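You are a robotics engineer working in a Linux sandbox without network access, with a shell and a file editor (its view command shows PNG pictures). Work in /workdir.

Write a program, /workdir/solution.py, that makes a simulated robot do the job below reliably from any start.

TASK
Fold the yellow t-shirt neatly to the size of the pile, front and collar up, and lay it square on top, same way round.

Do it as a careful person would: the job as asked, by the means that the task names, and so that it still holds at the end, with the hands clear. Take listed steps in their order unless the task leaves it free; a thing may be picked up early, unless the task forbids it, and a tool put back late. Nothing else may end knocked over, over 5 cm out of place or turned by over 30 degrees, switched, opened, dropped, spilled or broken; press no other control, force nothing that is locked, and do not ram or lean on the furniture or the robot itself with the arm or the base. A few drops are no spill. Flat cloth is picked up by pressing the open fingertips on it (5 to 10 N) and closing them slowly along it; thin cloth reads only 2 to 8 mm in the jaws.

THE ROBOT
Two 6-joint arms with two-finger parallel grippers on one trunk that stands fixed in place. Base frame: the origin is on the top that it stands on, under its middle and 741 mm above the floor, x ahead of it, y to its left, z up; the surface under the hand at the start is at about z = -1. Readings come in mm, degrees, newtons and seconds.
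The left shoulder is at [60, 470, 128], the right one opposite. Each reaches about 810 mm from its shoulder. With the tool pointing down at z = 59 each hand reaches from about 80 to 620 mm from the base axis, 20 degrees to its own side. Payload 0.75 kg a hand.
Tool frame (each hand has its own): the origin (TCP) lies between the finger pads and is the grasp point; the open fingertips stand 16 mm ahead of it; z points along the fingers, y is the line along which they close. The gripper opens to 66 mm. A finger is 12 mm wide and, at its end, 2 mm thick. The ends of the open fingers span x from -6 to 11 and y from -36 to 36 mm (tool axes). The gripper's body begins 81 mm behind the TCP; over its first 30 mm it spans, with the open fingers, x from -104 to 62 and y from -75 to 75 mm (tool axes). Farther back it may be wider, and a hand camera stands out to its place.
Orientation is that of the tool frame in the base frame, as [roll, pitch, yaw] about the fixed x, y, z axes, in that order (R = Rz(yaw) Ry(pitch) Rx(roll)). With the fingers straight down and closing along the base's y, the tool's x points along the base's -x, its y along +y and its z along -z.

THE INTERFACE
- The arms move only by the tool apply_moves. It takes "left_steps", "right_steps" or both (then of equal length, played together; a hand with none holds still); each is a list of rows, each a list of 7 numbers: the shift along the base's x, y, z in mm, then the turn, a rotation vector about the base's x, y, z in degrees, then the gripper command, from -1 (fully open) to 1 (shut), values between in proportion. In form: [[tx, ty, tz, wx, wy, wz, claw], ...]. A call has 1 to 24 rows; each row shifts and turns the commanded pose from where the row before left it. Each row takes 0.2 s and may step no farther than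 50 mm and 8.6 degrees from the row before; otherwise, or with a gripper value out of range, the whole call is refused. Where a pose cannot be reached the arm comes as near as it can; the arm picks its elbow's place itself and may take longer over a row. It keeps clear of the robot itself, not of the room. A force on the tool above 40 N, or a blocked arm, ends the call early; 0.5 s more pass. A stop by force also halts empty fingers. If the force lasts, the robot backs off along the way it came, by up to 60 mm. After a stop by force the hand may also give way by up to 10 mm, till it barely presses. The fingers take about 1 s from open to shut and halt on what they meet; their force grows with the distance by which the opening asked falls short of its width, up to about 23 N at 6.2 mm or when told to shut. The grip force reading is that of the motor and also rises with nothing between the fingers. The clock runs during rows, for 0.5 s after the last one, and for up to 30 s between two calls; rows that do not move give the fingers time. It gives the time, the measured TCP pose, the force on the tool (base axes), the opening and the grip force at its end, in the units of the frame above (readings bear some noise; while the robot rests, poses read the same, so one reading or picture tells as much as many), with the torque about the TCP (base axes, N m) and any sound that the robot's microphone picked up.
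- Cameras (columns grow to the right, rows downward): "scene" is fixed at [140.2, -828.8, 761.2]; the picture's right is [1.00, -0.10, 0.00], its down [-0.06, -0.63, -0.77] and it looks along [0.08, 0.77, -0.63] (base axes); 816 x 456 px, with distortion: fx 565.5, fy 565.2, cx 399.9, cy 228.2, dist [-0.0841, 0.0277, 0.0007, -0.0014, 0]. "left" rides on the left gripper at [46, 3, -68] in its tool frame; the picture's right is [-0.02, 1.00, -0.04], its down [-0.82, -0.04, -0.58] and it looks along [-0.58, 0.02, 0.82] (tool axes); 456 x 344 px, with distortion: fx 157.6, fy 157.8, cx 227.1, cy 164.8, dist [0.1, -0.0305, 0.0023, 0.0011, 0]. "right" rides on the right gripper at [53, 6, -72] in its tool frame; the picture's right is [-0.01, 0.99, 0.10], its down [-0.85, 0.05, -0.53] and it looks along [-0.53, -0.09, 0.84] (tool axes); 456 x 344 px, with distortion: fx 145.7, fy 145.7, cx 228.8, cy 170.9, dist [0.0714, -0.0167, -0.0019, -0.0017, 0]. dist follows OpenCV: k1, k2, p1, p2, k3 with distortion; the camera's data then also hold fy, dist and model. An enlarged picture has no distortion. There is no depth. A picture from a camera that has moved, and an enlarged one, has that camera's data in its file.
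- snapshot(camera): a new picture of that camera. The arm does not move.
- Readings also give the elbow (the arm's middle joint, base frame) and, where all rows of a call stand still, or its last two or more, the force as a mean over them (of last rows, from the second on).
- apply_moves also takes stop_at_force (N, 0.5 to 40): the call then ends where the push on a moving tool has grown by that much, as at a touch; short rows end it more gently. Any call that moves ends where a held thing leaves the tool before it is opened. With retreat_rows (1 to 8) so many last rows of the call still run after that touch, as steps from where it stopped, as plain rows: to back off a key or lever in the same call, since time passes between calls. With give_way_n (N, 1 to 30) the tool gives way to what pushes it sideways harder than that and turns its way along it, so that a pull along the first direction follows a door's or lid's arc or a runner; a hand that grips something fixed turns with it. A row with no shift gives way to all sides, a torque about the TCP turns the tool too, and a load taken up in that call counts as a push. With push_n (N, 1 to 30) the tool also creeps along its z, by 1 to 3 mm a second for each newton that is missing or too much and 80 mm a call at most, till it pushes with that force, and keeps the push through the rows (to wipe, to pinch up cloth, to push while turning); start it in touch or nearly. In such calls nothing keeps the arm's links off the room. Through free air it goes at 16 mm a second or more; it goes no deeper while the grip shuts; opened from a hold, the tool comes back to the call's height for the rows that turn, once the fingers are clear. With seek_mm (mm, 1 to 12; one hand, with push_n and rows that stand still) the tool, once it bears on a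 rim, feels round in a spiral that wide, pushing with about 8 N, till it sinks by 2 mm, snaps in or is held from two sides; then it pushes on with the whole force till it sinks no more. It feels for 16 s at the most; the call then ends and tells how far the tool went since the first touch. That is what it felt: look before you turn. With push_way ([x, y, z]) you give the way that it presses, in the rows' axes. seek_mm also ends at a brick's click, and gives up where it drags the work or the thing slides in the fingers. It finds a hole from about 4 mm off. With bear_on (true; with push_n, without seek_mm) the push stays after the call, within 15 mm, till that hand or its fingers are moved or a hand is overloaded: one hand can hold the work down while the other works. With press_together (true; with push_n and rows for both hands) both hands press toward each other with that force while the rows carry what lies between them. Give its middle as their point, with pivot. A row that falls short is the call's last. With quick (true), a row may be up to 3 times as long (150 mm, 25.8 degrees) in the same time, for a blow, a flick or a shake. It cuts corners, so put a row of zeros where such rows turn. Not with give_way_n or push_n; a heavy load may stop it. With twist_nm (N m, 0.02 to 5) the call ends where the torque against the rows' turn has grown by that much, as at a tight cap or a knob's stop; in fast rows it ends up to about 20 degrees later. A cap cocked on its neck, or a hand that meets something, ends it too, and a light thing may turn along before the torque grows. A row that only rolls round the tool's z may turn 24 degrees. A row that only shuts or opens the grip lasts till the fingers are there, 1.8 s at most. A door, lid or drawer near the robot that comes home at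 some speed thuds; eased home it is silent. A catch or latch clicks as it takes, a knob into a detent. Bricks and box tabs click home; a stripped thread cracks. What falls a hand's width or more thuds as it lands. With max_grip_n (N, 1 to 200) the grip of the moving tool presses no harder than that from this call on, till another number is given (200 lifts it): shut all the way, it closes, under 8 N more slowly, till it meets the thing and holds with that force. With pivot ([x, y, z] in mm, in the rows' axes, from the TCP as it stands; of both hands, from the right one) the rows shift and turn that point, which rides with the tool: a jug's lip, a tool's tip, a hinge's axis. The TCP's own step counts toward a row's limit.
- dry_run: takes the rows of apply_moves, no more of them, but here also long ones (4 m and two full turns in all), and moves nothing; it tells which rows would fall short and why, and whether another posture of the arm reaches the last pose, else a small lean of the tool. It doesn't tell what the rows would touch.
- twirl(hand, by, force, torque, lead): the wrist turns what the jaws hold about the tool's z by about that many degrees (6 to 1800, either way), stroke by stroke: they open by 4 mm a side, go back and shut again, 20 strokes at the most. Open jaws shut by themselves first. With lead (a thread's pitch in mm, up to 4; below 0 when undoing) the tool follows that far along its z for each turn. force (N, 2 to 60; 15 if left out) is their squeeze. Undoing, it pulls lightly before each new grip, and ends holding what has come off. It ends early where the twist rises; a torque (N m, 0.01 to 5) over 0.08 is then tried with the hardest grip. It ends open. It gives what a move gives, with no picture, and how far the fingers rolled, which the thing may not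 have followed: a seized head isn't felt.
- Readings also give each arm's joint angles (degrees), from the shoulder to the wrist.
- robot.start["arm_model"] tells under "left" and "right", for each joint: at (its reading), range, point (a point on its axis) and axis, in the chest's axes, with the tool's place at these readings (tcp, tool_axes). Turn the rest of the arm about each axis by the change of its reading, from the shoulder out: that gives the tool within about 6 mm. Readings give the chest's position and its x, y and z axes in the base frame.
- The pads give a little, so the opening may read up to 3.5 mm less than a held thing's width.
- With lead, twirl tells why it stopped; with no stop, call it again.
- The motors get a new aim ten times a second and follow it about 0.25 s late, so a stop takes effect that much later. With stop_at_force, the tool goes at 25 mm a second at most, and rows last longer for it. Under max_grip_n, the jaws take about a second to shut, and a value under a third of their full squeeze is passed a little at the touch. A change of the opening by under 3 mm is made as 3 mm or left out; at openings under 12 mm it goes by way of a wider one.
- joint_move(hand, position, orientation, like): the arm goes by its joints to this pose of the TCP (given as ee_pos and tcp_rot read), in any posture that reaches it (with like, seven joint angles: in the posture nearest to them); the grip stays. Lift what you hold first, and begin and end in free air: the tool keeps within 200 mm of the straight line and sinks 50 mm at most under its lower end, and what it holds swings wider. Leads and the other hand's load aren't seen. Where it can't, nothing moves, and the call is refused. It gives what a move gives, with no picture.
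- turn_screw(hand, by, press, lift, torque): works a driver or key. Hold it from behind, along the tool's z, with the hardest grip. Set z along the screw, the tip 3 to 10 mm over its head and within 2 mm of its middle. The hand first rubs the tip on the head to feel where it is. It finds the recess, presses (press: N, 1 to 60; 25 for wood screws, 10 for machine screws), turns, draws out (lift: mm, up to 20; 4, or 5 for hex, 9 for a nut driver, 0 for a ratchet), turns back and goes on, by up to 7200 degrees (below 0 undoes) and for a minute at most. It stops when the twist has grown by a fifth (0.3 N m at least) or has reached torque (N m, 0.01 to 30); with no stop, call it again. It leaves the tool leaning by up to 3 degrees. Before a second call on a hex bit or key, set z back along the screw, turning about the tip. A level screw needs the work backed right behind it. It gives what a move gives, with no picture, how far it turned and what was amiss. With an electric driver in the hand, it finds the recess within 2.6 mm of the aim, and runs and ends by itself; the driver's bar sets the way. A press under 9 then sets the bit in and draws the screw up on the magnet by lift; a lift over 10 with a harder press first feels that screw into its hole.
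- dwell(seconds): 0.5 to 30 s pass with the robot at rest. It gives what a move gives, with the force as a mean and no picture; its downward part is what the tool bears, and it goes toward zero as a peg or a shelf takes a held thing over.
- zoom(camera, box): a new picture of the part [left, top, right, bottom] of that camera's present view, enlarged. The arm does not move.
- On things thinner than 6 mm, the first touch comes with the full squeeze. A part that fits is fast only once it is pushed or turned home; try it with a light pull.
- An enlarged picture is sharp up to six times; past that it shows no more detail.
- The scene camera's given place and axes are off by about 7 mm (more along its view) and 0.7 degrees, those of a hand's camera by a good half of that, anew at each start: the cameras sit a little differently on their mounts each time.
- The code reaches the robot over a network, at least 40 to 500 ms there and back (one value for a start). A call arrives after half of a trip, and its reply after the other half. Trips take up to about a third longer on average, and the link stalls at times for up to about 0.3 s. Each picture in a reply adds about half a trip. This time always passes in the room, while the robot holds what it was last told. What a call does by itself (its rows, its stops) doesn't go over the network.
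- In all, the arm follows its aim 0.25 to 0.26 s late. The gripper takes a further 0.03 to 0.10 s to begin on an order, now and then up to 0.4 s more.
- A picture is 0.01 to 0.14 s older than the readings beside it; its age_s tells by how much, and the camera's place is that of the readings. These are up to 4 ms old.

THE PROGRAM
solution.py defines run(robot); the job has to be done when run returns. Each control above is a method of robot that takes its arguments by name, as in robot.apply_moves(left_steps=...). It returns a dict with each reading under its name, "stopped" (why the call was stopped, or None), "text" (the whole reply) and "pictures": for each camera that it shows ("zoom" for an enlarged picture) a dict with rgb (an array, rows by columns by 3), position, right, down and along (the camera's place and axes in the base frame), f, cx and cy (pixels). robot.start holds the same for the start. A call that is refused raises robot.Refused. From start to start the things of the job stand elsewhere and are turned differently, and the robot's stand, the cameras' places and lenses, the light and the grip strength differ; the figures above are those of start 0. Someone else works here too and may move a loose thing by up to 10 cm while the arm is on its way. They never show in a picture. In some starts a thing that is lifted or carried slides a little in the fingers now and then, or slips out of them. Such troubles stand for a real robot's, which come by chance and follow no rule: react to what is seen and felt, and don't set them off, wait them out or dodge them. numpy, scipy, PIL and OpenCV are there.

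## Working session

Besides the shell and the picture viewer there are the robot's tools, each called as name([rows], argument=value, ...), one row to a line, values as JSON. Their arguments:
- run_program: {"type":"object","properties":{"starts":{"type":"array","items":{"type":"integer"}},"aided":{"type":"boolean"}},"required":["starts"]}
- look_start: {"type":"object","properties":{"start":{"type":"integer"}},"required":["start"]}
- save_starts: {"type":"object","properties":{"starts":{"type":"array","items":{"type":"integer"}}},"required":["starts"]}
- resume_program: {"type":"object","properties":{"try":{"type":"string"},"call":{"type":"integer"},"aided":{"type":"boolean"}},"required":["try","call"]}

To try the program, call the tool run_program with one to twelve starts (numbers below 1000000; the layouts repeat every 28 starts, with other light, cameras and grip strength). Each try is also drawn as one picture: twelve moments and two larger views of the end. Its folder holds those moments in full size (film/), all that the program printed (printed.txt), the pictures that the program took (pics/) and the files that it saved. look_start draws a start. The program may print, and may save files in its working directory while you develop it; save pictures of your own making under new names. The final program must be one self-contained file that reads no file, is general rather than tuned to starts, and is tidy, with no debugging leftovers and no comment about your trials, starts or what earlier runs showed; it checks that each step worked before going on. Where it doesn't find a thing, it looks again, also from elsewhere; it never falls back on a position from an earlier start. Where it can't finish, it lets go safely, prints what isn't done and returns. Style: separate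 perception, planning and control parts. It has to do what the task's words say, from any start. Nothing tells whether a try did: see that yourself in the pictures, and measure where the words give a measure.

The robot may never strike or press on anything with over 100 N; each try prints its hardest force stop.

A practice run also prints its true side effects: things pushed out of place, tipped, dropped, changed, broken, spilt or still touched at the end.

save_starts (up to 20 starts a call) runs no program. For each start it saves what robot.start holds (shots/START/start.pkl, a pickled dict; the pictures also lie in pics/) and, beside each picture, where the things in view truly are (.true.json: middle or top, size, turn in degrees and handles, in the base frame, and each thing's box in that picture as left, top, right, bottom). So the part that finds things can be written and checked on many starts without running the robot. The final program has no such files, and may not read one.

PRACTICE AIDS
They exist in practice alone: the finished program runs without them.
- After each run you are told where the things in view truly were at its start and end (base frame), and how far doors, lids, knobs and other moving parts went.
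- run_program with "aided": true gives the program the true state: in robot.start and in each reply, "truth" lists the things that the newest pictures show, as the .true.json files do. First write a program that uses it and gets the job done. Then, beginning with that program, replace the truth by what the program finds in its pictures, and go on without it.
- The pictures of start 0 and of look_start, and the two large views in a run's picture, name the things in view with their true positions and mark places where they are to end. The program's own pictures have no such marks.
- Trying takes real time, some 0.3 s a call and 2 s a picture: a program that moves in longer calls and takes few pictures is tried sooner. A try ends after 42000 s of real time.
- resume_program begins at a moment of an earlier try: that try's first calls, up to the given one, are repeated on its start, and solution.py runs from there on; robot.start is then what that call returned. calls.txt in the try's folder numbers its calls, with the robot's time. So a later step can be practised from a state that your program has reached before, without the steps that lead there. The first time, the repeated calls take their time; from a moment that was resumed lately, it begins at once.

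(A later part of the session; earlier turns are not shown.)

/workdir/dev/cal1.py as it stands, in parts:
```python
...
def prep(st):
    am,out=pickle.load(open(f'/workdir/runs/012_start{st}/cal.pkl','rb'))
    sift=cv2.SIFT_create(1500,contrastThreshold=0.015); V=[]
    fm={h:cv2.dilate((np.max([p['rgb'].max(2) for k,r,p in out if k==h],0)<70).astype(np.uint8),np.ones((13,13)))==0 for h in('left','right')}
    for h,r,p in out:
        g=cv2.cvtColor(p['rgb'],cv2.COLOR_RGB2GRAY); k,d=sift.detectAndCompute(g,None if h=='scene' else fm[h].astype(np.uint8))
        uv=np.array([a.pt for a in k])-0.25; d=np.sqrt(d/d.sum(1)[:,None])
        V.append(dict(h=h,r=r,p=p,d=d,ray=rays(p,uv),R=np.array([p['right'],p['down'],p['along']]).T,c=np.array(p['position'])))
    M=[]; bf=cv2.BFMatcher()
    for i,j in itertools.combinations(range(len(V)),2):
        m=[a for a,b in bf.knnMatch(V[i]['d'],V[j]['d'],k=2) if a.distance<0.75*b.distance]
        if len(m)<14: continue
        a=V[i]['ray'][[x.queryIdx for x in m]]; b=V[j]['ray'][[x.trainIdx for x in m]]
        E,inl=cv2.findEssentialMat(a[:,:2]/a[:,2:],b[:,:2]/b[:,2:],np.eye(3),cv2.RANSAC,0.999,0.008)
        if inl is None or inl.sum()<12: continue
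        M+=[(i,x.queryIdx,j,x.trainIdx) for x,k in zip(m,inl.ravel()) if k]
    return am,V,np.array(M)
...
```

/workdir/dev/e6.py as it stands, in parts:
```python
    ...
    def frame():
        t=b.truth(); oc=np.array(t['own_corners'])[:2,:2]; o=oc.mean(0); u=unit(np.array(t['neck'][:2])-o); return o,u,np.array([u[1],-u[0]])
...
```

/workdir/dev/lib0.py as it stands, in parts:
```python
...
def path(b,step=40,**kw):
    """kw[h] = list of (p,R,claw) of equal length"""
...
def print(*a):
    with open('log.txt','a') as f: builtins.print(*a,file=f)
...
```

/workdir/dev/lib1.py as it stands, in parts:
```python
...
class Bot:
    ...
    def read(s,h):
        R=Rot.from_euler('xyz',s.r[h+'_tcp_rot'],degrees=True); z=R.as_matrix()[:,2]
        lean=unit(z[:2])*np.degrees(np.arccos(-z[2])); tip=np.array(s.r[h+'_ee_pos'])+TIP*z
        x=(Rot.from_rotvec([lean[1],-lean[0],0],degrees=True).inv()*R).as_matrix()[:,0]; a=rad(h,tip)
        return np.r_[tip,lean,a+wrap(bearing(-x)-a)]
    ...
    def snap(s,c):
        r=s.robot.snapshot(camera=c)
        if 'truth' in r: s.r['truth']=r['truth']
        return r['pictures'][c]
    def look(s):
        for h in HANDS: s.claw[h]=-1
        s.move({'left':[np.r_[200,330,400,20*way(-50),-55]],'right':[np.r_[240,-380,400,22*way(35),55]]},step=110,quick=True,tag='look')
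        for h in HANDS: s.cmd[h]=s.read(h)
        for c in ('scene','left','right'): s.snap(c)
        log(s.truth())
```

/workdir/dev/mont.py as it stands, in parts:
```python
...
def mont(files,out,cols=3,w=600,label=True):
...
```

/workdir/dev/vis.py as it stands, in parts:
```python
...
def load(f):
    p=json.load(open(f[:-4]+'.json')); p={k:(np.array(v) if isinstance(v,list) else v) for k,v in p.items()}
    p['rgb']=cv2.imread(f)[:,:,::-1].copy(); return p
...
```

```bash
cd /workdir && cat > dev/cal2.py <<'E'
from cal1 import *
def chain(m,q):
    R=np.eye(3); t=np.array([0,0,128.]); out=[]
    for a,p,ax,qq in zip(m['at'],m['point'],m['axis'],q):
        ax=np.array(ax); p=np.array(p)
        if not ax.any(): continue
        out.append((R@p+t,R@ax)); D=Rot.from_rotvec(ax*(qq-a),degrees=True).as_matrix(); t=t+R@(p-D@p); R=R@D
    return out
def setup(st):
    am,V,M=pickle.load(open(f'/tmp/cal{st}.pkl','rb'))
    for v in V:
        if v['r']:
            h=v['h']; v['T']=Rot.from_euler('xyz',v['r'][h+'_tcp_rot'],degrees=True).as_matrix(); v['tcp']=np.array(v['r'][h+'_ee_pos']); v['q']=np.array(v['r'][h+'_joint angles']); v['ch']=chain(am[h],v['q'])
        else: v['T']=np.eye(3); v['tcp']=v['c']
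    M=np.array([m for m in M if np.linalg.norm(V[m[0]]['c']-V[m[2]]['c'])>40])
    A=np.array([V[i]['R']@V[i]['ray'][a] for i,a,_,_ in M]); B=np.array([V[j]['R']@V[j]['ray'][b] for _,_,j,b in M])
    arm=np.array([v['c']-v['tcp'] for v in V]); tcp=np.array([v['tcp'] for v in V])
    def epi(w,t):
        D=Rot.from_rotvec(w,degrees=True).as_matrix(); c=tcp+t+np.einsum('nij,nj->ni',D,arm)
        a=np.einsum('nij,nj->ni',D[M[:,0]],A); b=np.einsum('nij,nj->ni',D[M[:,2]],B); e=c[M[:,2]]-c[M[:,0]]
        ea=np.cross(e,a); eb=np.cross(e,b)
        return np.degrees((ea*b).sum(1)/np.sqrt((ea**2).sum(1)+(eb**2).sum(1)))
    return V,M,epi
def rob(r,s): return np.sign(r)*np.sqrt(np.log1p((r/s)**2))
def model(V,x,kind):
    w=np.zeros((len(V),3)); t=w.copy()
    for i,v in enumerate(V):
        if v['h']=='scene': w[i]=x[:3]*.5; t[i]=x[3:6]*5; continue
        o=6 if v['h']=='left' else 21
        w[i]=v['T']@x[o:o+3]*kind[0]+x[o+12:o+15]*kind[3]; t[i]=v['T']@x[o+3:o+6]*kind[1]
        for k,(p,ax) in enumerate(v['ch']):
            d=x[o+6+k]*kind[2]; w[i]+=ax*d; t[i]+=np.cross(ax,v['tcp']-p)*np.radians(d)
    return w,t
if __name__=='__main__':
  for st in (1,8,12,5,22,0):
    V,M,epi=setup(st); print('start',st,'raw',np.median(abs(epi(np.zeros((len(V),3)),0))).round(3))
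    for name,kind in (('tool',(4,3,0,0)),('joints',(.3,3,3,0)),('both',(4,3,1,0)),('tool+base',(4,3,0,3))):
        x=np.zeros(36)
        for s in (1,.3,.15): x=least_squares(lambda x:np.r_[rob(epi(*model(V,x,kind)),s)*.5,x],x,max_nfev=15).x
        print('  ',name,np.median(abs(epi(*model(V,x,kind)))).round(3),'scene',x[:3]*.5,x[3:6]*5)
        for o in (6,21): print('       rot',x[o:o+3]*kind[0],'t',x[o+3:o+6]*kind[1],'j',x[o+6:o+12]*kind[2],'base',x[o+12:o+15]*kind[3])
E
cd dev && time python cal2.py
```

```text
start 1 raw 0.454
   tool 0.167 scene [-0.7  -0.15  0.59] [ 0.11 -0.52 -0.34]
       rot [ 0.4   0.01 -4.42] t [-0.65  4.61 -2.22] j [ 0. -0.  0. -0. -0.  0.] base [ 0.  0. -0.]
       rot [-2.09  0.78  0.44] t [ -5.24 -16.3  -12.59] j [0. 0. 0. 0. 0. 0.] base [0. 0. 0.]
   joints 0.104 scene [-0.22  0.09 -0.03] [ 1.55 -3.23  0.59]
       rot [ 0.11  0.22 -0.04] t [-2.3   2.71  3.71] j [-0.28  0.97 -0.89  0.32  0.52  4.15] base [0. 0. 0.]
       rot [ 0.26 -0.05 -0.01] t [-3.27 -3.02 -5.74] j [-1.34  0.19 -0.3   3.31  1.19 -0.7 ] base [0. 0. 0.]
   both 0.104 scene [-0.21  0.11  0.01] [ 1.4  -3.56  0.83]
       rot [ 0.11  0.35 -3.86] t [-2.88  2.82  3.14] j [-0.3   0.89 -0.67  0.34  0.32  0.32] base [-0. -0.  0.]
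       rot [ 0.26 -0.04 -0.68] t [-3.33 -3.07 -6.31] j [-1.18  0.15 -0.19  3.28  1.09 -0.02] base [0. 0. 0.]
   tool+base 0.167 scene [-0.55 -0.28  0.06] [-0.94  2.96  2.99]
       rot [ 0.27  0.19 -5.26] t [-1.26  3.9  -2.33] j [-0. -0. -0. -0.  0. -0.] base [ 0.18 -0.44 -0.88]
       rot [-0.94  0.75  0.73] t [ -2.18 -11.79 -11.17] j [ 0.  0. -0. -0.  0. -0.] base [0.71 0.96 0.32]
start 8 raw 0.803
   tool 0.344 scene [ 0.02  0.22 -1.99] [-7.15 -9.81 -0.92]
       rot [-2.93  4.44  4.02] t [-9.38 -1.28 -2.64] j [-0.  0. -0. -0.  0.  0.] base [ 0. -0.  0.]
       rot [-4.29  0.39  2.59] t [  1.94 -23.5   -5.32] j [0. 0. 0. 0. 0. 0.] base [0. 0. 0.]
   joints 0.121 scene [0.39 0.34 0.1 ] [-4.16  5.16 -5.35]
       rot [-0.56  0.24  0.02] t [ 3.7   8.37 -3.95] j [ 0.66  0.45 -0.34 -4.15  4.08 -1.51] base [-0. -0. -0.]
       rot [ 0.48 -0.14  0.01] t [ 2.4   0.46 -3.61] j [-1.62 -0.41 -0.11  5.8   0.74  0.62] base [0. 0. 0.]
   both 0.119 scene [0.42 0.34 0.07] [-4.47  4.71 -5.17]
       rot [-0.64  0.41  1.53] t [ 2.92  7.88 -5.4 ] j [ 0.61  0.3   0.17 -4.06  3.61 -0.05] base [ 0. -0. -0.]
       rot [ 0.49 -0.11  0.74] t [ 2.15  0.43 -4.16] j [-1.23 -0.2  -0.11  5.68  0.71 -0.05] base [0. 0. 0.]
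   tool+base 0.342 scene [ 0.47  0.47 -1.56] [-4.84 -3.45 -3.08]
       rot [-1.37  1.49  3.84] t [-1.75  5.7  -4.  ] j [-0.  0. -0. -0.  0.  0.] base [4.16 0.44 0.35]
       rot [-1.36  0.82  4.17] t [  7.33 -11.88  -5.29] j [ 0.  0. -0.  0.  0. -0.] base [3.21 2.41 1.2 ]
start 12 raw 0.235
   tool 0.128 scene [ 0.41 -0.52  0.04] [ 4.45 -0.15 -1.21]
       rot [-0.46 -0.09 -0.03] t [-2.32 -0.02 -0.91] j [-0.  0.  0. -0.  0.  0.] base [-0. -0.  0.]
       rot [-0.45  0.66  1.25] t [  1.91  -9.51 -14.63] j [0. 0. 0. 0. 0. 0.] base [0. 0. 0.]
   joints 0.076 scene [ 0.31 -0.01 -0.02] [ 4.06 -2.52 -2.33]
       rot [-0.1  -0.16 -0.01] t [ 0.56  2.28 -1.51] j [ 0.32  0.37 -0.36 -0.72  0.21  0.47] base [ 0. -0.  0.]
       rot [ 0.23 -0.48  0.02] t [ 4.84 -2.86 -6.1 ] j [-0.66  0.03  0.38  0.42  1.26  0.81] base [0. 0. 0.]
   both 0.076 scene [ 0.29 -0.01  0.  ] [ 3.61 -2.64 -2.15]
       rot [-0.13 -0.21 -0.45] t [ 0.79  2.02 -1.68] j [ 0.34  0.25 -0.3  -0.69  0.21  0.01] base [ 0. -0. -0.]
       rot [ 0.26 -0.59  0.92] t [ 5.32 -2.61 -6.57] j [-0.63  0.    0.37  0.44  1.29 -0.1 ] base [0. 0. 0.]
   tool+base 0.121 scene [ 0.59 -0.07 -0.04] [ 3.75 -0.95 -1.21]
       rot [-0.25 -0.28 -0.14] t [-0.53  0.95 -0.31] j [-0. -0. -0. -0. -0. -0.] base [ 0.36 -0.26 -0.01]
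       rot [ 0.51 -0.14  0.24] t [  6.02  -4.08 -13.68] j [-0. -0.  0. -0. -0.  0.] base [ 0.77  2.23 -0.66]
start 5 raw 0.575
   tool 0.161 scene [-0.31 -0.5  -0.36] [ 1.13 -1.44  1.89]
       rot [ 3.25 -2.64 -1.25] t [0.31 3.57 0.33] j [-0. -0.  0. -0. -0. -0.] base [-0. -0. -0.]
       rot [-0.03 -1.79  3.71] t [6.67 4.11 7.42] j [0. 0. 0. 0. 0. 0.] base [0. 0. 0.]
   joints 0.071 scene [-0.12 -0.87 -0.11] [2.4  0.02 2.45]
       rot [-0.01 -0.24 -0.  ] t [-1.67  2.52  1.95] j [-1.33 -0.58  0.21  4.67 -2.61  0.69] base [0. 0. 0.]
       rot [0.19 0.23 0.03] t [-3.55 -0.77  2.08] j [-0.53  0.14 -0.01  0.61 -1.84  3.03] base [0. 0. 0.]
   both 0.071 scene [-0.18 -0.8   0.03] [ 2.15 -0.18  2.1 ]
       rot [ 0.11 -0.62 -0.77] t [0.29 2.89 3.29] j [-1.04 -0.51 -0.26  4.47 -2.08  0.07] base [0. 0. 0.]
       rot [0.23 0.27 2.82] t [-3.69 -0.47  2.74] j [-0.25  0.17 -0.1   0.64 -1.77  0.23] base [0. 0. 0.]
   tool+base 0.153 scene [-0.39 -0.78 -0.22] [ 1.76 -1.27  2.4 ]
       rot [ 2.91 -3.02 -0.78] t [ 2.27  3.55 -0.06] j [ 0.  0. -0.  0.  0.  0.] base [-0.33  0.72  0.48]
       rot [-0.34 -0.65  4.78] t [1.05 1.76 5.11] j [-0.  0. -0.  0. -0.  0.] base [-0.02 -2.02  0.95]
start 22 raw 0.471
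   tool 0.226 scene [-0.73 -0.14  0.21] [ 1.23 -2.08  1.13]
       rot [-3.67 -1.57  4.24] t [-3.26 -5.05 -0.7 ] j [ 0.  0.  0.  0. -0.  0.] base [0. 0. 0.]
       rot [-0.94  2.04  1.28] t [ -9.86 -10.22 -10.72] j [0. 0. 0. 0. 0. 0.] base [0. 0. 0.]
   joints 0.088 scene [-0.9   0.09 -0.15] [ 0.14 -2.46  1.91]
       rot [-0.06 -0.09 -0.01] t [-1.79  3.75  0.93] j [ 2.6   0.09  0.33 -6.68 -0.6   0.58] base [ 0. -0.  0.]
       rot [-0.02  0.09 -0.  ] t [-2.67 -2.63 -1.66] j [-0.08 -0.12 -0.45  0.74  2.29  0.97] base [0. 0. 0.]
   both 0.09 scene [-0.95  0.05 -0.15] [ 0.08 -2.01  1.84]
       rot [-0.15  0.01 -0.44] t [-2.04  3.22  1.9 ] j [ 1.46  0.14  0.4  -6.57 -0.58  0.03] base [ 0.  0. -0.]
       rot [-0.03  0.15  0.81] t [-3.02 -2.78 -3.  ] j [-0.07 -0.16 -0.23  0.73  2.07  0.16] base [0. 0. 0.]
   tool+base 0.212 scene [-0.6  -0.14 -0.01] [ 0.86 -2.19  1.92]
       rot [-0.21 -0.69  5.75] t [-1.25  2.35  0.27] j [-0.  0. -0. -0. -0.  0.] base [ 7.62 -9.95  5.7 ]
       rot [-0.51  1.64  1.12] t [-7.83 -8.21 -9.68] j [ 0. -0. -0. -0. -0.  0.] base [0.07 0.99 0.04]
start 0 raw 0.249
   tool 0.161 scene [0.19 0.28 0.15] [-1.19  0.24 -0.03]
       rot [-0.72  0.57 -1.19] t [-4.98 -4.43  3.53] j [-0. -0.  0.  0. -0.  0.] base [-0.  0.  0.]
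       rot [1.69 0.16 0.76] t [ 0.05  6.04 -6.22] j [0. 0. 0. 0. 0. 0.] base [0. 0. 0.]
   joints 0.083 scene [-0.07  0.15 -0.23] [ 1.16 -1.   -0.96]
       rot [ 0.34  0.18 -0.04] t [-0.38  2.62  0.03] j [ 1.08  0.14 -0.41 -1.65  0.24  2.08] base [0. 0. 0.]
       rot [-0.19 -0.25  0.02] t [ 3.83 -3.24 -6.67] j [ 1.05  0.89 -0.04 -2.45  0.23  1.65] base [0. 0. 0.]
   both 0.082 scene [-0.03  0.14 -0.28] [ 1.53 -1.01 -0.88]
       rot [ 0.35  0.25 -2.21] t [-0.85  2.77 -0.33] j [ 0.89  0.17 -0.31 -1.64  0.12 -0.11] base [ 0. -0.  0.]
       rot [-0.17 -0.36  1.58] t [ 4.4  -3.09 -6.75] j [ 0.81  0.77 -0.01 -2.41  0.28  0.08] base [0. 0. 0.]
   tool+base 0.144 scene [-0.19 -0.21  0.3 ] [-1.54  0.07 -0.65]
       rot [-0.05  0.78 -1.45] t [-8.69 -0.43  0.28] j [ 0. -0.  0. -0.  0.  0.] base [ 0.85 -2.27  0.03]
       rot [ 1.76 -0.26  2.71] t [ 3.99  4.66 -6.55] j [-0.  0. -0.  0. -0. -0.] base [-1.39 -0.77  2.24]
real	2m53.330s
user	4m12.138s
sys	0m0.286s
```

```bash
cd /workdir/dev && cat > cal3.py <<'E'
from cal2 import *
def jac(V,M,epi,w,t):
    # derivative wrt per-view 6 dof, by colouring-free trick: one side at a time
    n=len(V); r=epi(w,t); J=np.zeros((len(r),n*6))
    for i in range(n):
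        for k in range(6):
            w2=w.copy(); t2=t.copy(); (w2 if k<3 else t2)[i,k%3]+=1e-3; J[:,i*6+k]=(epi(w2,t2)-r)/1e-3
    return r,J
for st in (1,8,5):
    V,M,epi=setup(st); n=len(V); kind=(.3,3,3,0)
    G=np.array([np.hstack(model(V,e,kind)).ravel() for e in np.eye(36)]).T
    H=np.zeros((n*6,n*6)); sg=np.array([.15,.15,.15,.6,.6,.6])
    for i,v in enumerate(V):
        if v['r']:
            for k,(p,ax) in enumerate(v['ch']): H[i*6:i*6+6,i*6+k]=np.r_[ax,np.cross(ax,v['tcp']-p)*np.pi/180]*sg[k]
    G=np.c_[G,H]; x=np.zeros(G.shape[1])
    for it,s in enumerate((2,1,.5,.3,.2,.15,.15,.1,.1,.1)):
        wt=(G@x).reshape(n,6); r,J=jac(V,M,epi,wt[:,:3],wt[:,3:]); J=J@G; W=1/(s*s+r*r)
        if it<4: J[:,36:]=0
        x-=np.linalg.solve(J.T@(J*W[:,None])+np.eye(len(x)),J.T@(W*r)+x)
    print('start',st,np.median(abs(r)),'L',x[12:18]*3,'R',x[27:33]*3)
    cnt=np.bincount(np.r_[M[:,0],M[:,2]],minlength=n)
    for i,v in enumerate(V):
        if v['r'] and cnt[i]>100: print(v['h'][0],i,np.delete(v['q'],2).round().astype(int),cnt[i],(x[36+i*6:42+i*6]*sg).round(1))
E
time python cal3.py
```

```text
start 1 0.056570044506024285 L [-0.01  0.37 -0.06  0.12 -0.    4.08] R [-1.28  0.12 -0.95  2.81  1.8  -0.89]
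l 1 [ 41 -32  82   2 110  -3] 350 [ 0.  -0.1 -0.   0.   0.2  0.1]
l 2 [ 44 -17  72   2 106  -2] 463 [-0.  -0.1 -0.   0.1  0.3  0. ]
l 3 [ 44  -1  59   1 103  -1] 196 [-0.   0.   0.   0.   0.1  0. ]
l 5 [ 44  -1  59   1 102 -40] 405 [ 0.   0.   0.1  0.  -0.  -0. ]
l 6 [ 66  -2  61   1 107  -1] 473 [ 0.1 -0.   0.  -0.1  0.2 -0. ]
l 7 [58  8 57  1 91  0] 275 [ 0.   0.1  0.   0.1 -0.1  0.2]
l 9 [ 22  -2  60   1 109 -50] 368 [ 0.1  0.1  0.   0.  -0.   0.1]
l 10 [41 -7 90  0 96 -2] 296 [-0.1 -0.2 -0.1 -0.   0.  -0.1]
l 12 [ 63  13  67   0 100  29] 216 [-0.  -0.   0.  -0.1 -0.1 -0.2]
l 13 [ 57 -18 110   1  88  -1] 289 [-0.1 -0.   0.   0.1 -0.1  0.2]
l 16 [ 48 -16  72   0 105   2] 457 [-0.1  0.   0.1 -0.  -0.1 -0. ]
l 17 [ 47 -31  80   0 110   2] 395 [ 0.   0.  -0.   0.1 -0.1  0.1]
r 18 [ 40 -32  82   3 111  -4] 471 [-0.2  0.1  0.1  0.1 -0.1  0. ]
r 19 [ 44 -18  72   2 106  -2] 584 [ 0.  -0.1  0.   0.1  0.1  0.1]
r 20 [ 43  -3  62   2 101  -2] 380 [ 0.1 -0.1 -0.   0.   0.3  0. ]
r 21 [ 44  -2  62   1 101  39] 265 [-0.  -0.1 -0.1  0.   0.3 -0.4]
r 22 [ 44   0  58   2 104 -40] 334 [-0.1  0.  -0.   0.3 -0.1  0.1]
r 23 [ 65  -3  60   2 108  -2] 371 [ 0.1 -0.  -0.  -0.   0.1 -0.1]
r 24 [58  7 58  2 91 -1] 275 [ 0.  -0.   0.   0.1  0.2  0.1]
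r 25 [ 23  -4  64   2 107  -1] 234 [ 0.1  0.1  0.   0.  -0.2 -0. ]
r 26 [ 22  -3  60   2 109 -50] 423 [ 0.  -0.  -0.   0.2 -0.3  0.1]
r 27 [41 -5 88  1 97 -2] 348 [-0.  -0.1  0.  -0.1 -0.1 -0.2]
r 28 [43 15 64  1 92  0] 180 [-0.   0.1  0.1 -0.2  0.2  0.2]
r 29 [ 63  13  67   1 101  29] 302 [-0.1 -0.  -0.   0.   0.1 -0.2]
r 30 [ 58 -18 109   1  89   0] 289 [-0.1  0.1 -0.1  0.  -0.1  0.4]
r 31 [26  3 88  1 90 -2] 152 [ 0.1 -0.   0.  -0.3 -0.1  0.1]
r 32 [52 22 61  0 97 44] 136 [ 0.   0.1  0.1 -0.   0.3 -0.2]
r 33 [ 45 -15  69   2 107  -1] 570 [ 0.  -0.   0.   0.  -0.1 -0. ]
r 34 [ 41 -29  78   3 111  -3] 461 [ 0.1  0.  -0.1 -0.1 -0.3  0.1]
start 8 0.05559191118035001 L [ 0.29  0.93 -1.07 -4.36  4.59 -1.47] R [-1.3  -0.75 -0.3   4.99  0.81  0.64]
l 1 [ 42 -31  82   2 110  -1] 459 [ 0.  -0.1  0.  -0.   0.2 -0. ]
l 2 [ 45 -17  72   1 106  -1] 587 [-0.  -0.2 -0.1 -0.1  0.5 -0. ]
l 3 [ 44  -2  62   1 101  -1] 490 [ 0.   0.  -0.  -0.1  0.1  0. ]
l 4 [ 44  -2  61   0 101  39] 101 [0.  0.1 0.  0.2 0.2 0.1]
l 5 [ 44  -1  60   2 102 -40] 495 [-0.   0.  -0.  -0.1 -0.3  0.3]
l 6 [ 65  -3  61   1 108  -2] 642 [-0.  -0.  -0.1 -0.1 -0.  -0.1]
l 7 [58  6 59  1 90 -1] 423 [-0.  -0.1  0.  -0.   0.1  0.1]
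l 8 [ 23  -3  62   1 107   0] 107 [-0.   0.1  0.1 -0.1  0.   0. ]
l 9 [ 23  -3  61   1 108 -50] 386 [ 0.   0.1  0.  -0.1 -0.4  0.1]
l 10 [42 -6 88  1 98 -1] 249 [ 0.   0.  -0.1  0.  -0.1 -0.4]
l 11 [42 15 64  1 92 -1] 216 [ 0.1 -0.   0.  -0.1  0.2  0. ]
l 12 [ 62  13  66   1 101  29] 380 [-0.1 -0.1  0.   0.2  0.1 -0.1]
l 13 [ 57 -18 110   1  88   0] 313 [-0.   0.1  0.  -0.  -0.  -0.1]
l 16 [ 47 -16  71   1 106   1] 514 [-0.1  0.1  0.1 -0.2 -0.1  0.1]
l 17 [ 46 -32  82   1 109   1] 445 [-0.   0.  -0.  -0.1 -0.1 -0. ]
r 18 [ 44 -32  82   2 110  -1] 347 [ 0.   0.1  0.1  0.  -0.2 -0.1]
r 19 [ 45 -17  70   2 108  -1] 461 [-0.2 -0.1  0.  -0.   0.3  0.3]
r 20 [ 45  -2  59   2 103   0] 261 [-0.  -0.1 -0.   0.   0.3  0.1]
r 22 [ 44   0  58   2 104 -40] 226 [-0.  -0.1 -0.1 -0.1  0.1  0.4]
r 23 [ 66  -2  60   1 107  -1] 297 [ 0.   0.   0.  -0.1  0.1 -0.2]
r 24 [59  8 57  1 91  0] 155 [ 0.  -0.   0.  -0.   0.3  0.3]
r 25 [ 23  -3  61   1 108   0] 257 [-0.   0.1  0.1  0.1 -0.2  0.1]
r 26 [ 23  -2  59   2 110 -50] 208 [-0.1  0.  -0.   0.1 -0.1  0.2]
r 27 [41 -5 87  1 98 -2] 130 [ 0.  -0.  -0.   0.  -0.1 -0.2]
r 29 [ 62  12  67   1 101  29] 143 [ 0.2 -0.1 -0.  -0.2 -0.1 -0. ]
r 30 [ 57 -18 110   1  88   0] 173 [-0.   0.  -0.  -0.1 -0.4  0.2]
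r 31 [26  3 89  1 88 -1] 122 [-0.1 -0.   0.   0.5  0.1  0.1]
r 33 [ 45 -17  72   1 105   0] 407 [-0.   0.  -0.  -0.1  0.   0.3]
r 34 [ 42 -33  83   2 109  -2] 344 [ 0.1  0.1 -0.   0.1 -0.5 -0.5]
start 5 0.06150017738584212 L [-0.58 -0.47  0.    4.52 -2.64  0.71] R [-0.01 -0.08  0.39  0.72 -1.49  3.33]
l 1 [ 46 -32  84   0 109   1] 245 [ 0.1 -0.  -0.  -0.   0.1  0.1]
l 2 [ 47 -18  74   0 105   1] 235 [ 0.  -0.   0.  -0.  -0.  -0.1]
l 3 [ 46  -3  62   0 101   1] 166 [ 0.1 -0.  -0.1 -0.  -0.1 -0.3]
l 5 [ 45  -2  61   1 101 -40] 163 [ 0.1  0.1  0.   0.3 -0.   0.2]
l 6 [ 66  -4  63   0 106   0] 219 [-0.  -0.1  0.   0.   0.1 -0. ]
l 7 [59  7 60  0 90  0] 235 [-0.1  0.  -0.   0.1 -0.  -0.1]
l 9 [ 23  -4  63   1 107 -50] 119 [ 0.   0.1  0.1  0.3 -0.1  0.1]
l 10 [43 -6 89  0 96  0] 115 [-0.   0.1 -0.   0.  -0.2 -0.1]
l 13 [ 58 -18 111   0  88   0] 169 [-0.  -0.  -0.   0.  -0.1  0. ]
l 16 [ 47 -17  73   0 105   0] 247 [-0.  -0.1 -0.   0.   0.1 -0.1]
l 17 [ 45 -32  82   0 109   0] 222 [-0.  -0.1 -0.  -0.   0.1  0.2]
r 18 [ 44 -32  82   0 110   0] 296 [-0.   0.  -0.   0.  -0.1  0.2]
r 19 [ 46 -18  72   0 106   0] 326 [ 0.   0.   0.  -0.  -0.1  0. ]
r 20 [ 45  -2  62   0 101   0] 194 [ 0.  -0.   0.  -0.2  0.1  0.2]
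r 22 [ 45  -1  60   1 101 -40] 207 [-0.  -0.  -0.  -0.1 -0.2  0. ]
r 23 [ 66  -3  61   0 107  -1] 240 [ 0.   0.   0.   0.  -0.2  0.2]
r 24 [59  7 58  0 90  0] 133 [-0.   0.  -0.  -0.  -0.1  0.2]
r 26 [ 23  -3  62   1 107 -50] 178 [-0.  -0.  -0.  -0.3 -0.  -0. ]
r 27 [42 -6 89  0 97 -1] 245 [ 0.   0.   0.1 -0.   0.2  0.1]
r 29 [ 63  13  66  -1 101  29] 241 [0.1 0.  0.  0.1 0.1 0.1]
r 33 [ 46 -17  72   0 105   0] 341 [-0.1  0.  -0.  -0.  -0.1  0. ]
r 34 [ 44 -32  82   0 110  -1] 308 [ 0.  -0.  -0.   0.  -0.1  0.2]
real	0m6.486s
user	0m9.765s
sys	0m0.217s
```

```bash
mkdir -p /workdir/src && cd /workdir && cat > src/a_geometry.py <<'E'
"""Spreads a crumpled t-shirt, folds it to the size of the pile and lays it on top.

Lengths are in mm, angles in degrees, places in the base frame.  A hand's *pose* is six numbers:
the fingertips' place, the lean of the fingers from straight down (a vector in the table's plane)
and the yaw (the heading of the tool's -x side; the jaws close across it).
"""
from dataclasses import dataclass
from itertools import combinations

import cv2
import numpy as np
from scipy import ndimage
from scipy.optimize import least_squares
from scipy.spatial.transform import Rotation

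HANDS = ("left", "right")
UP = np.array([0.0, 0.0, 1.0])


class Setback(Exception):
    """A step could not be planned or did not work; the job may go on after a new look."""


# ======================================================================================
# Geometry and the arms' kinematics
# ======================================================================================

SHOULDER = {"left": np.array([60.0, 470.0, 128.0]), "right": np.array([60.0, -470.0, 128.0])}
UPPER_ARM, FOREARM, WRIST_TO_TIP, TCP_TO_TIP = 305.9, 300.0, 216.0, 16.0


def norm(v):
    return np.linalg.norm(v, axis=-1)


def unit(v):
    return v / np.maximum(norm(v), 1e-9)[..., None]


def dot(a, b):
    return (a * b).sum(-1)


def heading(angle):
    return np.stack([np.cos(np.radians(angle)), np.sin(np.radians(angle))], -1)


def bearing(v):
    return np.degrees(np.arctan2(v[..., 1], v[..., 0]))


def leftward(v):
    return np.stack([-v[..., 1], v[..., 0]], -1)


def wrap(angle, period=360):
    return (angle + period / 2) % period - period / 2


def rotation(vector):
    return Rotation.from_rotvec(vector, degrees=True).as_matrix()


def outward(hand, place):
    """The bearing of a place from a hand's shoulder."""
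    return bearing(place[..., :2] - SHOULDER[hand][:2])


@dataclass
class Frame:
    """A frame in the table's plane, with coordinates (along, to the left)."""
    origin: np.ndarray
    along: np.ndarray

    @property
    def axes(self):
        return np.array([self.along, leftward(self.along)])

    def world(self, local):
        return self.origin + np.asarray(local, float) @ self.axes

    def local(self, world):
        return (np.asarray(world)[..., :2] - self.origin) @ self.axes.T


def tool_axes(pose):
    """The tool's axes, as columns, for any array of poses."""
    tilt, side = np.radians(norm(pose[..., 3:5])), np.arctan2(pose[..., 4], pose[..., 3])
    roll = np.radians(pose[..., 5]) - side
    ct, st, cs, ss = np.cos(tilt), np.sin(tilt), np.cos(side), np.sin(side)
    cr, sr = np.cos(roll), np.sin(roll)
    x = -np.stack([cr * ct * cs - sr * ss, cr * ct * ss + sr * cs, cr * st], -1)
    z = np.stack([st * cs, st * ss, -ct], -1)
    return np.stack([x, np.cross(z, x), z], -1)


def pose_from(hand, tip, axes):
    lean = unit(axes[:2, 2]) * np.degrees(np.arccos(np.clip(-axes[2, 2], -1, 1)))
    upright = rotation([-lean[1], lean[0], 0]) @ axes
    radial = outward(hand, tip)
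    return np.r_[tip, lean, radial + wrap(bearing(-upright[:, 0]) - radial)]


def arm_links(hand, tip, axes):
    """Elbow, wrist and the normal of the arm's plane."""
    wrist = tip - WRIST_TO_TIP * axes[..., 2]
    line = wrist - SHOULDER[hand]
    span = np.clip(norm(line), 50, UPPER_ARM + FOREARM - 1)[..., None]
    normal = unit(np.cross(UP, line))
    ahead = (UPPER_ARM ** 2 + span ** 2 - FOREARM ** 2) / (2 * span)
    rise = np.sqrt(UPPER_ARM ** 2 - ahead ** 2) * np.cross(unit(line), normal)
    return SHOULDER[hand] + ahead * unit(line) + rise, wrist, normal


def turn_joints(hand, tip, axes, angles):
    """Where the tool gets to when each of the six joints turns on by a small angle."""
    elbow, wrist, normal = arm_links(hand, tip, axes)
    forearm = unit(wrist - elbow)
    joints = [(SHOULDER[hand], UP), (SHOULDER[hand], normal), (elbow, normal), (wrist, forearm),
              (wrist, unit(np.cross(forearm, axes[:, 2]))), (wrist, axes[:, 2])]
    turns = rotation([axis * angle for (_, axis), angle in zip(joints, angles)])
    for (point, _), turn in zip(joints[::-1], turns[::-1]):
        tip, axes = point + turn @ (tip - point), turn @ axes
    return tip, axes


def read_tool(reading, hand):
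    """The fingertips' place and the tool's axes as the motors tell them."""
    axes = Rotation.from_euler("xyz", reading[hand + "_tcp_rot"], degrees=True).as_matrix()
    return np.array(reading[hand + "_ee_pos"]) + TCP_TO_TIP * axes[:, 2], axes


E
cat > src/b_cameras.py <<'E'
# ======================================================================================
# Perception: cameras and their calibration
# ======================================================================================

CELL = 2.0
MAP_ORIGIN = np.array([-140.0, -620.0])
MAP = MAP_ORIGIN + CELL * np.moveaxis(np.mgrid[:470, :620], 0, -1)


def to_cells(points):
    """Places on the table as (column, row) of the map."""
    return ((np.asarray(points) - MAP_ORIGIN) / CELL)[..., ::-1]


def from_cells(cells):
    return MAP_ORIGIN + CELL * np.asarray(cells, float)[..., ::-1]


def sample(grid, points):
    """The values of a map at places on the table."""
    cells = np.moveaxis(to_cells(points)[..., ::-1], -1, 0)
    return ndimage.map_coordinates(grid.astype(np.float32), cells, order=1, mode="nearest")


class View:
    """A picture with its camera's pose, at first as it was read."""

    def __init__(self, camera, picture):
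        self.camera, self.rgb = camera, np.ascontiguousarray(picture["rgb"], np.uint8)
        self.place = self.read_place = np.array(picture["position"], float)
        axes = np.array([picture["right"], picture["down"], picture["along"]], float).T
        self.axes = self.read_axes = Rotation.from_matrix(axes).as_matrix()
        self.focal = np.array([picture["f"], picture.get("fy", picture["f"])])
        self.centre = np.array([picture["cx"], picture["cy"]])
        self.lens = picture.get("dist", [0] * 5)
        self.clear = np.ones(self.rgb.shape[:2], np.uint8)

    def distort(self, xy):
        k1, k2, p1, p2, k3 = self.lens
        x, y = xy[..., 0], xy[..., 1]
        r2 = np.minimum(x * x + y * y, 3.0)
        gain = 1 + r2 * (k1 + r2 * (k2 + r2 * k3))
        return np.stack([x * gain + 2 * p1 * x * y + p2 * (r2 + 2 * x * x),
                         y * gain + 2 * p2 * x * y + p1 * (r2 + 2 * y * y)], -1)

    def rays(self, pixels):
        """Directions of pixels in the camera's own axes."""
        seen = xy = (pixels - self.centre) / self.focal
        for _ in range(10):
            xy = xy + seen - self.distort(xy)
        return unit(np.c_[xy, np.ones(len(xy))])

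    def from_above(self, height):
        """The picture laid on the map at a height, and where it shows anything."""
        local = (np.dstack([MAP, np.full(MAP.shape[:2], height)]) - self.place) @ self.axes
        xy = local[..., :2] / np.maximum(local[..., 2:], 1e-3)
        pixels = self.centre + self.focal * self.distort(xy)
        pixels = np.where(norm(xy)[..., None] < 1.7, pixels, -9).astype(np.float32)
        seen = cv2.remap(self.clear * np.uint8(255), pixels, None, cv2.INTER_LINEAR) == 255
        return cv2.remap(self.rgb, pixels, None, cv2.INTER_CUBIC, None, cv2.BORDER_REPLICATE), seen


def find_features(view):
    """Rays and descriptors of features in the picture as it is, and as seen from above."""
    sift, found = cv2.SIFT_create(900, contrastThreshold=0.012), []
    for flat, (rgb, clear) in enumerate([(view.rgb, view.clear), view.from_above(0.0)]):
        mask = cv2.erode(clear.astype(np.uint8), np.ones((13, 13)))
        points, marks = sift.detectAndCompute(cv2.cvtColor(rgb, cv2.COLOR_RGB2GRAY), mask)
        if len(points) < 12:
            found.append(None)
            continue
        spots = np.array([point.pt for point in points]) - 0.25
        rays = view.rays(spots) if not flat else unit(
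            (np.c_[from_cells(spots), np.zeros(len(spots))] - view.place) @ view.axes)
        found.append((rays, np.sqrt(marks / marks.sum(1, keepdims=True))))
    return found


def match_views(views):
    """For each match of a feature, its two views' numbers and its two rays."""
    features, matcher = [find_features(view) for view in views], cv2.BFMatcher()
    numbers, rays = [], []
    for i, j in combinations(range(len(views)), 2):
        pair = np.array([
            (a[0][best.queryIdx], b[0][best.trainIdx])
            for a, b in zip(features[i], features[j]) if a and b
            for best, second in matcher.knnMatch(a[1], b[1], k=2)
            if best.distance < 0.75 * second.distance])
        if len(pair) < 14 or norm(views[i].place - views[j].place) < 40:
            continue
        flat = pair[..., :2] / pair[..., 2:]
        _, good = cv2.findEssentialMat(flat[:, 0].copy(), flat[:, 1].copy(), np.eye(3),
                                       cv2.RANSAC, 0.99, 0.008, 200)
        if good is not None and good.sum() >= 12:
            rays += list(pair[good.ravel() > 0])
            numbers += [(i, j)] * int(good.sum())
    if len(rays) < 200:
        raise Setback("the pictures have too little in common to calibrate the arms")
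    return np.array(numbers), np.array(rays)


class Calibration:
    """The zero errors of the joints and the errors of the cameras' mounts.

    Each camera has twelve numbers: its turn and its shift on its mount, and six joint offsets.
    """
    SPREAD = {"scene": np.r_[[0.5] * 3, [5.0] * 3, [0.0] * 6],
              **{hand: np.r_[[0.3] * 3, [2.5] * 3, 0.6, 0.5, 0.5, 3.5, 2.5, 2.5] for hand in HANDS}}
    PLAY = 0.15

    def __init__(self, start):
        self.errors = {camera: np.zeros(12) for camera in self.SPREAD}
        self.mounts, self.clear = {}, {}
        for hand in HANDS:
            view, (tip, axes) = View(hand, start["pictures"][hand]), read_tool(start, hand)
            self.mounts[hand] = axes.T @ (view.place - tip), axes.T @ view.axes

    def offsets(self, hand):
        return self.errors[hand][6:]

    def camera_pose(self, view, errors):
        place, axes = view.read_place, view.read_axes
        if view.camera in HANDS:
            shift, turn = self.mounts[view.camera]
            tool = axes @ turn.T
            tip, tool = turn_joints(view.camera, place - tool @ shift, tool, errors[6:])
            place, axes = tip + tool @ shift, tool @ turn
        return place + axes @ errors[3:6], axes @ rotation(errors[:3])

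    def correct(self, view):
        view.place, view.axes = self.camera_pose(view, self.errors[view.camera])
        view.clear = self.clear.get(view.camera, view.clear)
        return view

    def mask_fingers(self, views):
        """The open fingers are what is dark in nearly all pictures of a hand's camera."""
        for hand in HANDS:
            light = np.percentile([v.rgb.max(2) for v in views if v.camera == hand], 80, axis=0)
            fingers = ndimage.binary_fill_holes(light < 0.55 * np.median(light[:len(light) // 3]))
            self.clear[hand] = 1 - cv2.dilate(fingers.astype(np.uint8), np.ones((9, 9)))

    def sensitivity(self, views):
        """How each view's turn and place change with the unknowns, each in units of its spread."""
        cameras = list(self.SPREAD)
        slopes = np.zeros((len(views), 6, 36 + 3 * len(views)))
        for i, view in enumerate(views):
            errors = self.errors[view.camera]
            place, axes = self.camera_pose(view, errors)
            for k, step in enumerate(np.diag(self.SPREAD[view.camera]) / 100):
                moved, turned = self.camera_pose(view, errors + step)
                change = np.r_[Rotation.from_matrix(turned @ axes.T).as_rotvec(), moved - place]
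                slopes[i, :, 12 * cameras.index(view.camera) + k] = 100 * change
            slopes[i, :3, 36 + 3 * i:39 + 3 * i] = np.radians(self.PLAY) * np.eye(3)
        return slopes.reshape(6 * len(views), -1)

    def fit(self, views):
        """Finds the errors under which matched rays meet; gives the points where they do."""
        self.mask_fingers(views)
        numbers, rays = match_views([self.correct(view) for view in views])
        unknowns, each = np.zeros(36 + 3 * len(views)), np.arange(len(rays))
        for tolerance in np.radians([4, 3, 2, 1.5, 1, 0.7, 0.5, 0.3, 0.2, 0.2] + [0.15] * 8):
            for k, camera in enumerate(self.SPREAD):
                self.errors[camera] = unknowns[12 * k:12 * k + 12] * self.SPREAD[camera]
            for view, play in zip(views, unknowns[36:].reshape(-1, 3)):
                view.axes = rotation(self.PLAY * play) @ self.correct(view).axes
            places = np.array([view.place for view in views])[numbers]
            a, b = np.einsum("mkij,mkj->kmi", np.array([v.axes for v in views])[numbers], rays)
            base = places[:, 1] - places[:, 0]
            scale = np.hypot(norm(np.cross(base, a)), norm(np.cross(base, b)))
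            normal = np.cross(a, b)
            miss = dot(base, normal) / scale
            slopes = np.zeros((len(rays), len(views), 6))
            slopes[each, numbers[:, 0]] = np.c_[np.cross(a, np.cross(b, base)), -normal]
            slopes[each, numbers[:, 1]] = np.c_[np.cross(b, np.cross(base, a)), normal]
            slopes = slopes.reshape(len(rays), -1) / scale[:, None] @ self.sensitivity(views)
            weighted = slopes.T * 0.5 / (tolerance ** 2 + miss ** 2)
            unknowns -= np.linalg.solve(weighted @ slopes + np.eye(len(unknowns)),
                                        weighted @ miss + unknowns)
        depth = dot(np.cross(base, b), normal) / dot(normal, normal)
        good = (abs(miss) < 2 * tolerance) & (norm(normal) > 0.2) & (depth > 0)
        return (places[:, 0] + depth[:, None] * a)[good]


E
cat > dev/t_cal.py <<'E'
import pickle,time,sys,json
exec(open('/workdir/src/a_geometry.py').read()+open('/workdir/src/b_cameras.py').read())
np.set_printoptions(precision=2,suppress=True,linewidth=200)
for st in (1,8,12,5,22,0):
    am,out=pickle.load(open(f'/workdir/runs/012_start{st}/cal.pkl','rb')); start=pickle.load(open(f'/workdir/shots/{st}/start.pkl','rb'))
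    T=[t for c in('scene','left','right') for t in json.load(open(f'/workdir/shots/{st}/pics/000_{c}.true.json'))['things'] if t['name'].startswith('folded')]
    top=max(T,key=lambda t:t['centre'][2]); zt=min(t['foot_top_z'][0] for t in T)
    V=[View(h,p) for h,r,p in out]; c=Calibration(start); t=time.time(); P=c.fit(V)
    print(st,'time %.1f'%(time.time()-t),len(P),am['left']['point'][1]); 
    for k in c.errors: print('   ',k,c.errors[k])
    z=P[norm(P[:,:2]-top['centre'][:2])<85,2]; q=P[(abs(P[:,2])<20)&(P[:,0]>380)&(P[:,0]<580)&(P[:,1]>-100),2]
    print('    pile top',len(z),np.percentile(z,[25,50,75]),top['foot_top_z'][1],'table',len(q),np.percentile(q,[25,50,75]) if len(q) else None,zt)
    pickle.dump(([v.__dict__ for v in V],P),open(f'/tmp/views{st}.pkl','wb'))
E
python dev/t_cal.py
```

```text
1 time 14.6 5358 [60.0, 470.0, 0.0]
    scene [ 0.33  0.36 -0.29 -3.36 -1.   -1.51  0.    0.    0.    0.    0.    0.  ]
    left [-0.22 -0.14 -0.25  3.48 -0.73  0.74  0.05  0.23 -0.15 -0.17  0.18 -4.07]
    right [-0.29 -0.33 -0.21 -1.44  4.73 -3.26 -1.1  -0.18 -0.39  3.04  1.34 -0.69]
    pile top 739 [48.43 50.51 52.88] 57.0 table 35 [-5.05 -3.1   0.19] -8.0
8 time 12.1 5271 [60.0, 470.0, 0.0]
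    scene [-0.45 -0.21 -0.21  3.77  7.98 -5.54  0.    0.    0.    0.    0.    0.  ]
    left [ 0.05  0.34  0.14  8.51 -0.84 -5.69 -0.64  0.36  0.05  4.54  3.77  1.71]
    right [-0.18 -0.27 -0.18 -0.81  1.77 -6.23 -0.87 -0.48 -0.05  5.2   0.62  0.59]
    pile top 283 [53.53 55.66 57.44] 59.0 table 5 [-7.02 -5.08 11.23] -6.0
12 time 13.7 4316 [60.0, 470.0, 0.0]
    scene [-0.1  -0.24  0.13  4.26 -2.91 10.07  0.    0.    0.    0.    0.    0.  ]
    left [-0.13  0.11  0.03  2.06  1.18 -2.5  -0.38  0.09  0.01  0.56 -0.04 -0.33]
    right [-0.48 -0.25 -0.12 -1.76 -3.49 -5.21 -0.46 -0.3   0.13  0.23  1.62  0.89]
    pile top 779 [41.81 46.38 48.22] 54.0 table 1 [-14.79 -14.79 -14.79] -11.0
5 time 12.6 3105 [60.0, 470.0, 0.0]
    scene [ 0.85  0.18  0.23  1.56 -7.38  5.21  0.    0.    0.    0.    0.    0.  ]
    left [-0.45  0.03 -0.06  2.79 -0.87  0.45  1.14 -0.79  0.02 -4.64 -2.3  -0.71]
    right [ 0.17 -0.37 -0.18  1.59  2.92  3.04 -0.39 -0.56  0.15  0.69 -1.7   2.96]
    pile top 573 [55.39 56.58 58.23] 56.0 table 14 [ 9.94 11.01 13.37] -8.0
22 time 11.5 2529 [60.0, 470.0, 0.0]
    scene [ 0.21  0.7  -0.47  3.46 -3.05  1.93  0.    0.    0.    0.    0.    0.  ]
    left [-0.2   0.04 -0.05  4.64  0.34  2.31 -2.15  0.08  0.36  6.53 -0.42 -0.49]
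    right [ 0.09 -0.13 -0.05 -0.92  3.91 -0.14 -0.42 -0.35 -0.25  0.7   2.16  0.97]
    pile top 465 [51.98 53.3  55.44] 59.0 table 2 [-3.13 -2.11 -1.09] -6.0
0 time 12.8 3494 [60.0, 470.0, 0.0]
    scene [0.19 0.12 0.05 3.56 6.25 3.21 0.   0.   0.   0.   0.   0.  ]
    left [ 0.22 -0.26 -0.26  3.53  1.56 -0.5  -0.43 -0.08 -0.09  1.54  0.21 -1.99]
    right [-0.19 -0.06  0.05 -2.78 -0.49 -6.03  0.76  0.16 -0.07 -2.4   0.39  1.56]
    pile top 426 [50.34 53.62 55.45] 61.0 table 7 [-1.1   6.02 11.66] -4.0
```

```bash
cd /workdir && cat > dev/t_map.py <<'E'
import pickle,time,sys,json
sys.path.insert(0,'/workdir/dev'); from mont import mont
exec(open('/workdir/src/a_geometry.py').read()+open('/workdir/src/b_cameras.py').read())
ims=[];ims2=[]
for st in (1,8,12,5,22,0):
    D,P=pickle.load(open(f'/tmp/views{st}.pkl','rb')); V=[]
    for d in D: v=View.__new__(View); v.__dict__=d; V.append(v)
    A=[v.from_above(-6) for v in V]
    rgb=np.array([a for a,s in A],np.float32); seen=np.array([s for a,s in A])
    m=(rgb*seen[...,None]).sum(0)/np.maximum(seen.sum(0),1)[...,None]
    ims.append(m[::-1,::-1,::-1].astype(np.uint8).copy())
    for i in (1,18): ims2.append((V[i].rgb[:,:,::-1]*0.7+(1-V[i].clear)[...,None]*[0,0,70]).astype(np.uint8))
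mont(ims,'/tmp/a.png',3,560); mont(ims2,'/tmp/b.png',6,280)
cv2.imwrite('/workdir/pics/m.png',np.vstack([cv2.imread('/tmp/a.png'),cv2.imread('/tmp/b.png')]))
E
python dev/t_map.py
```

```text
(no output)
```

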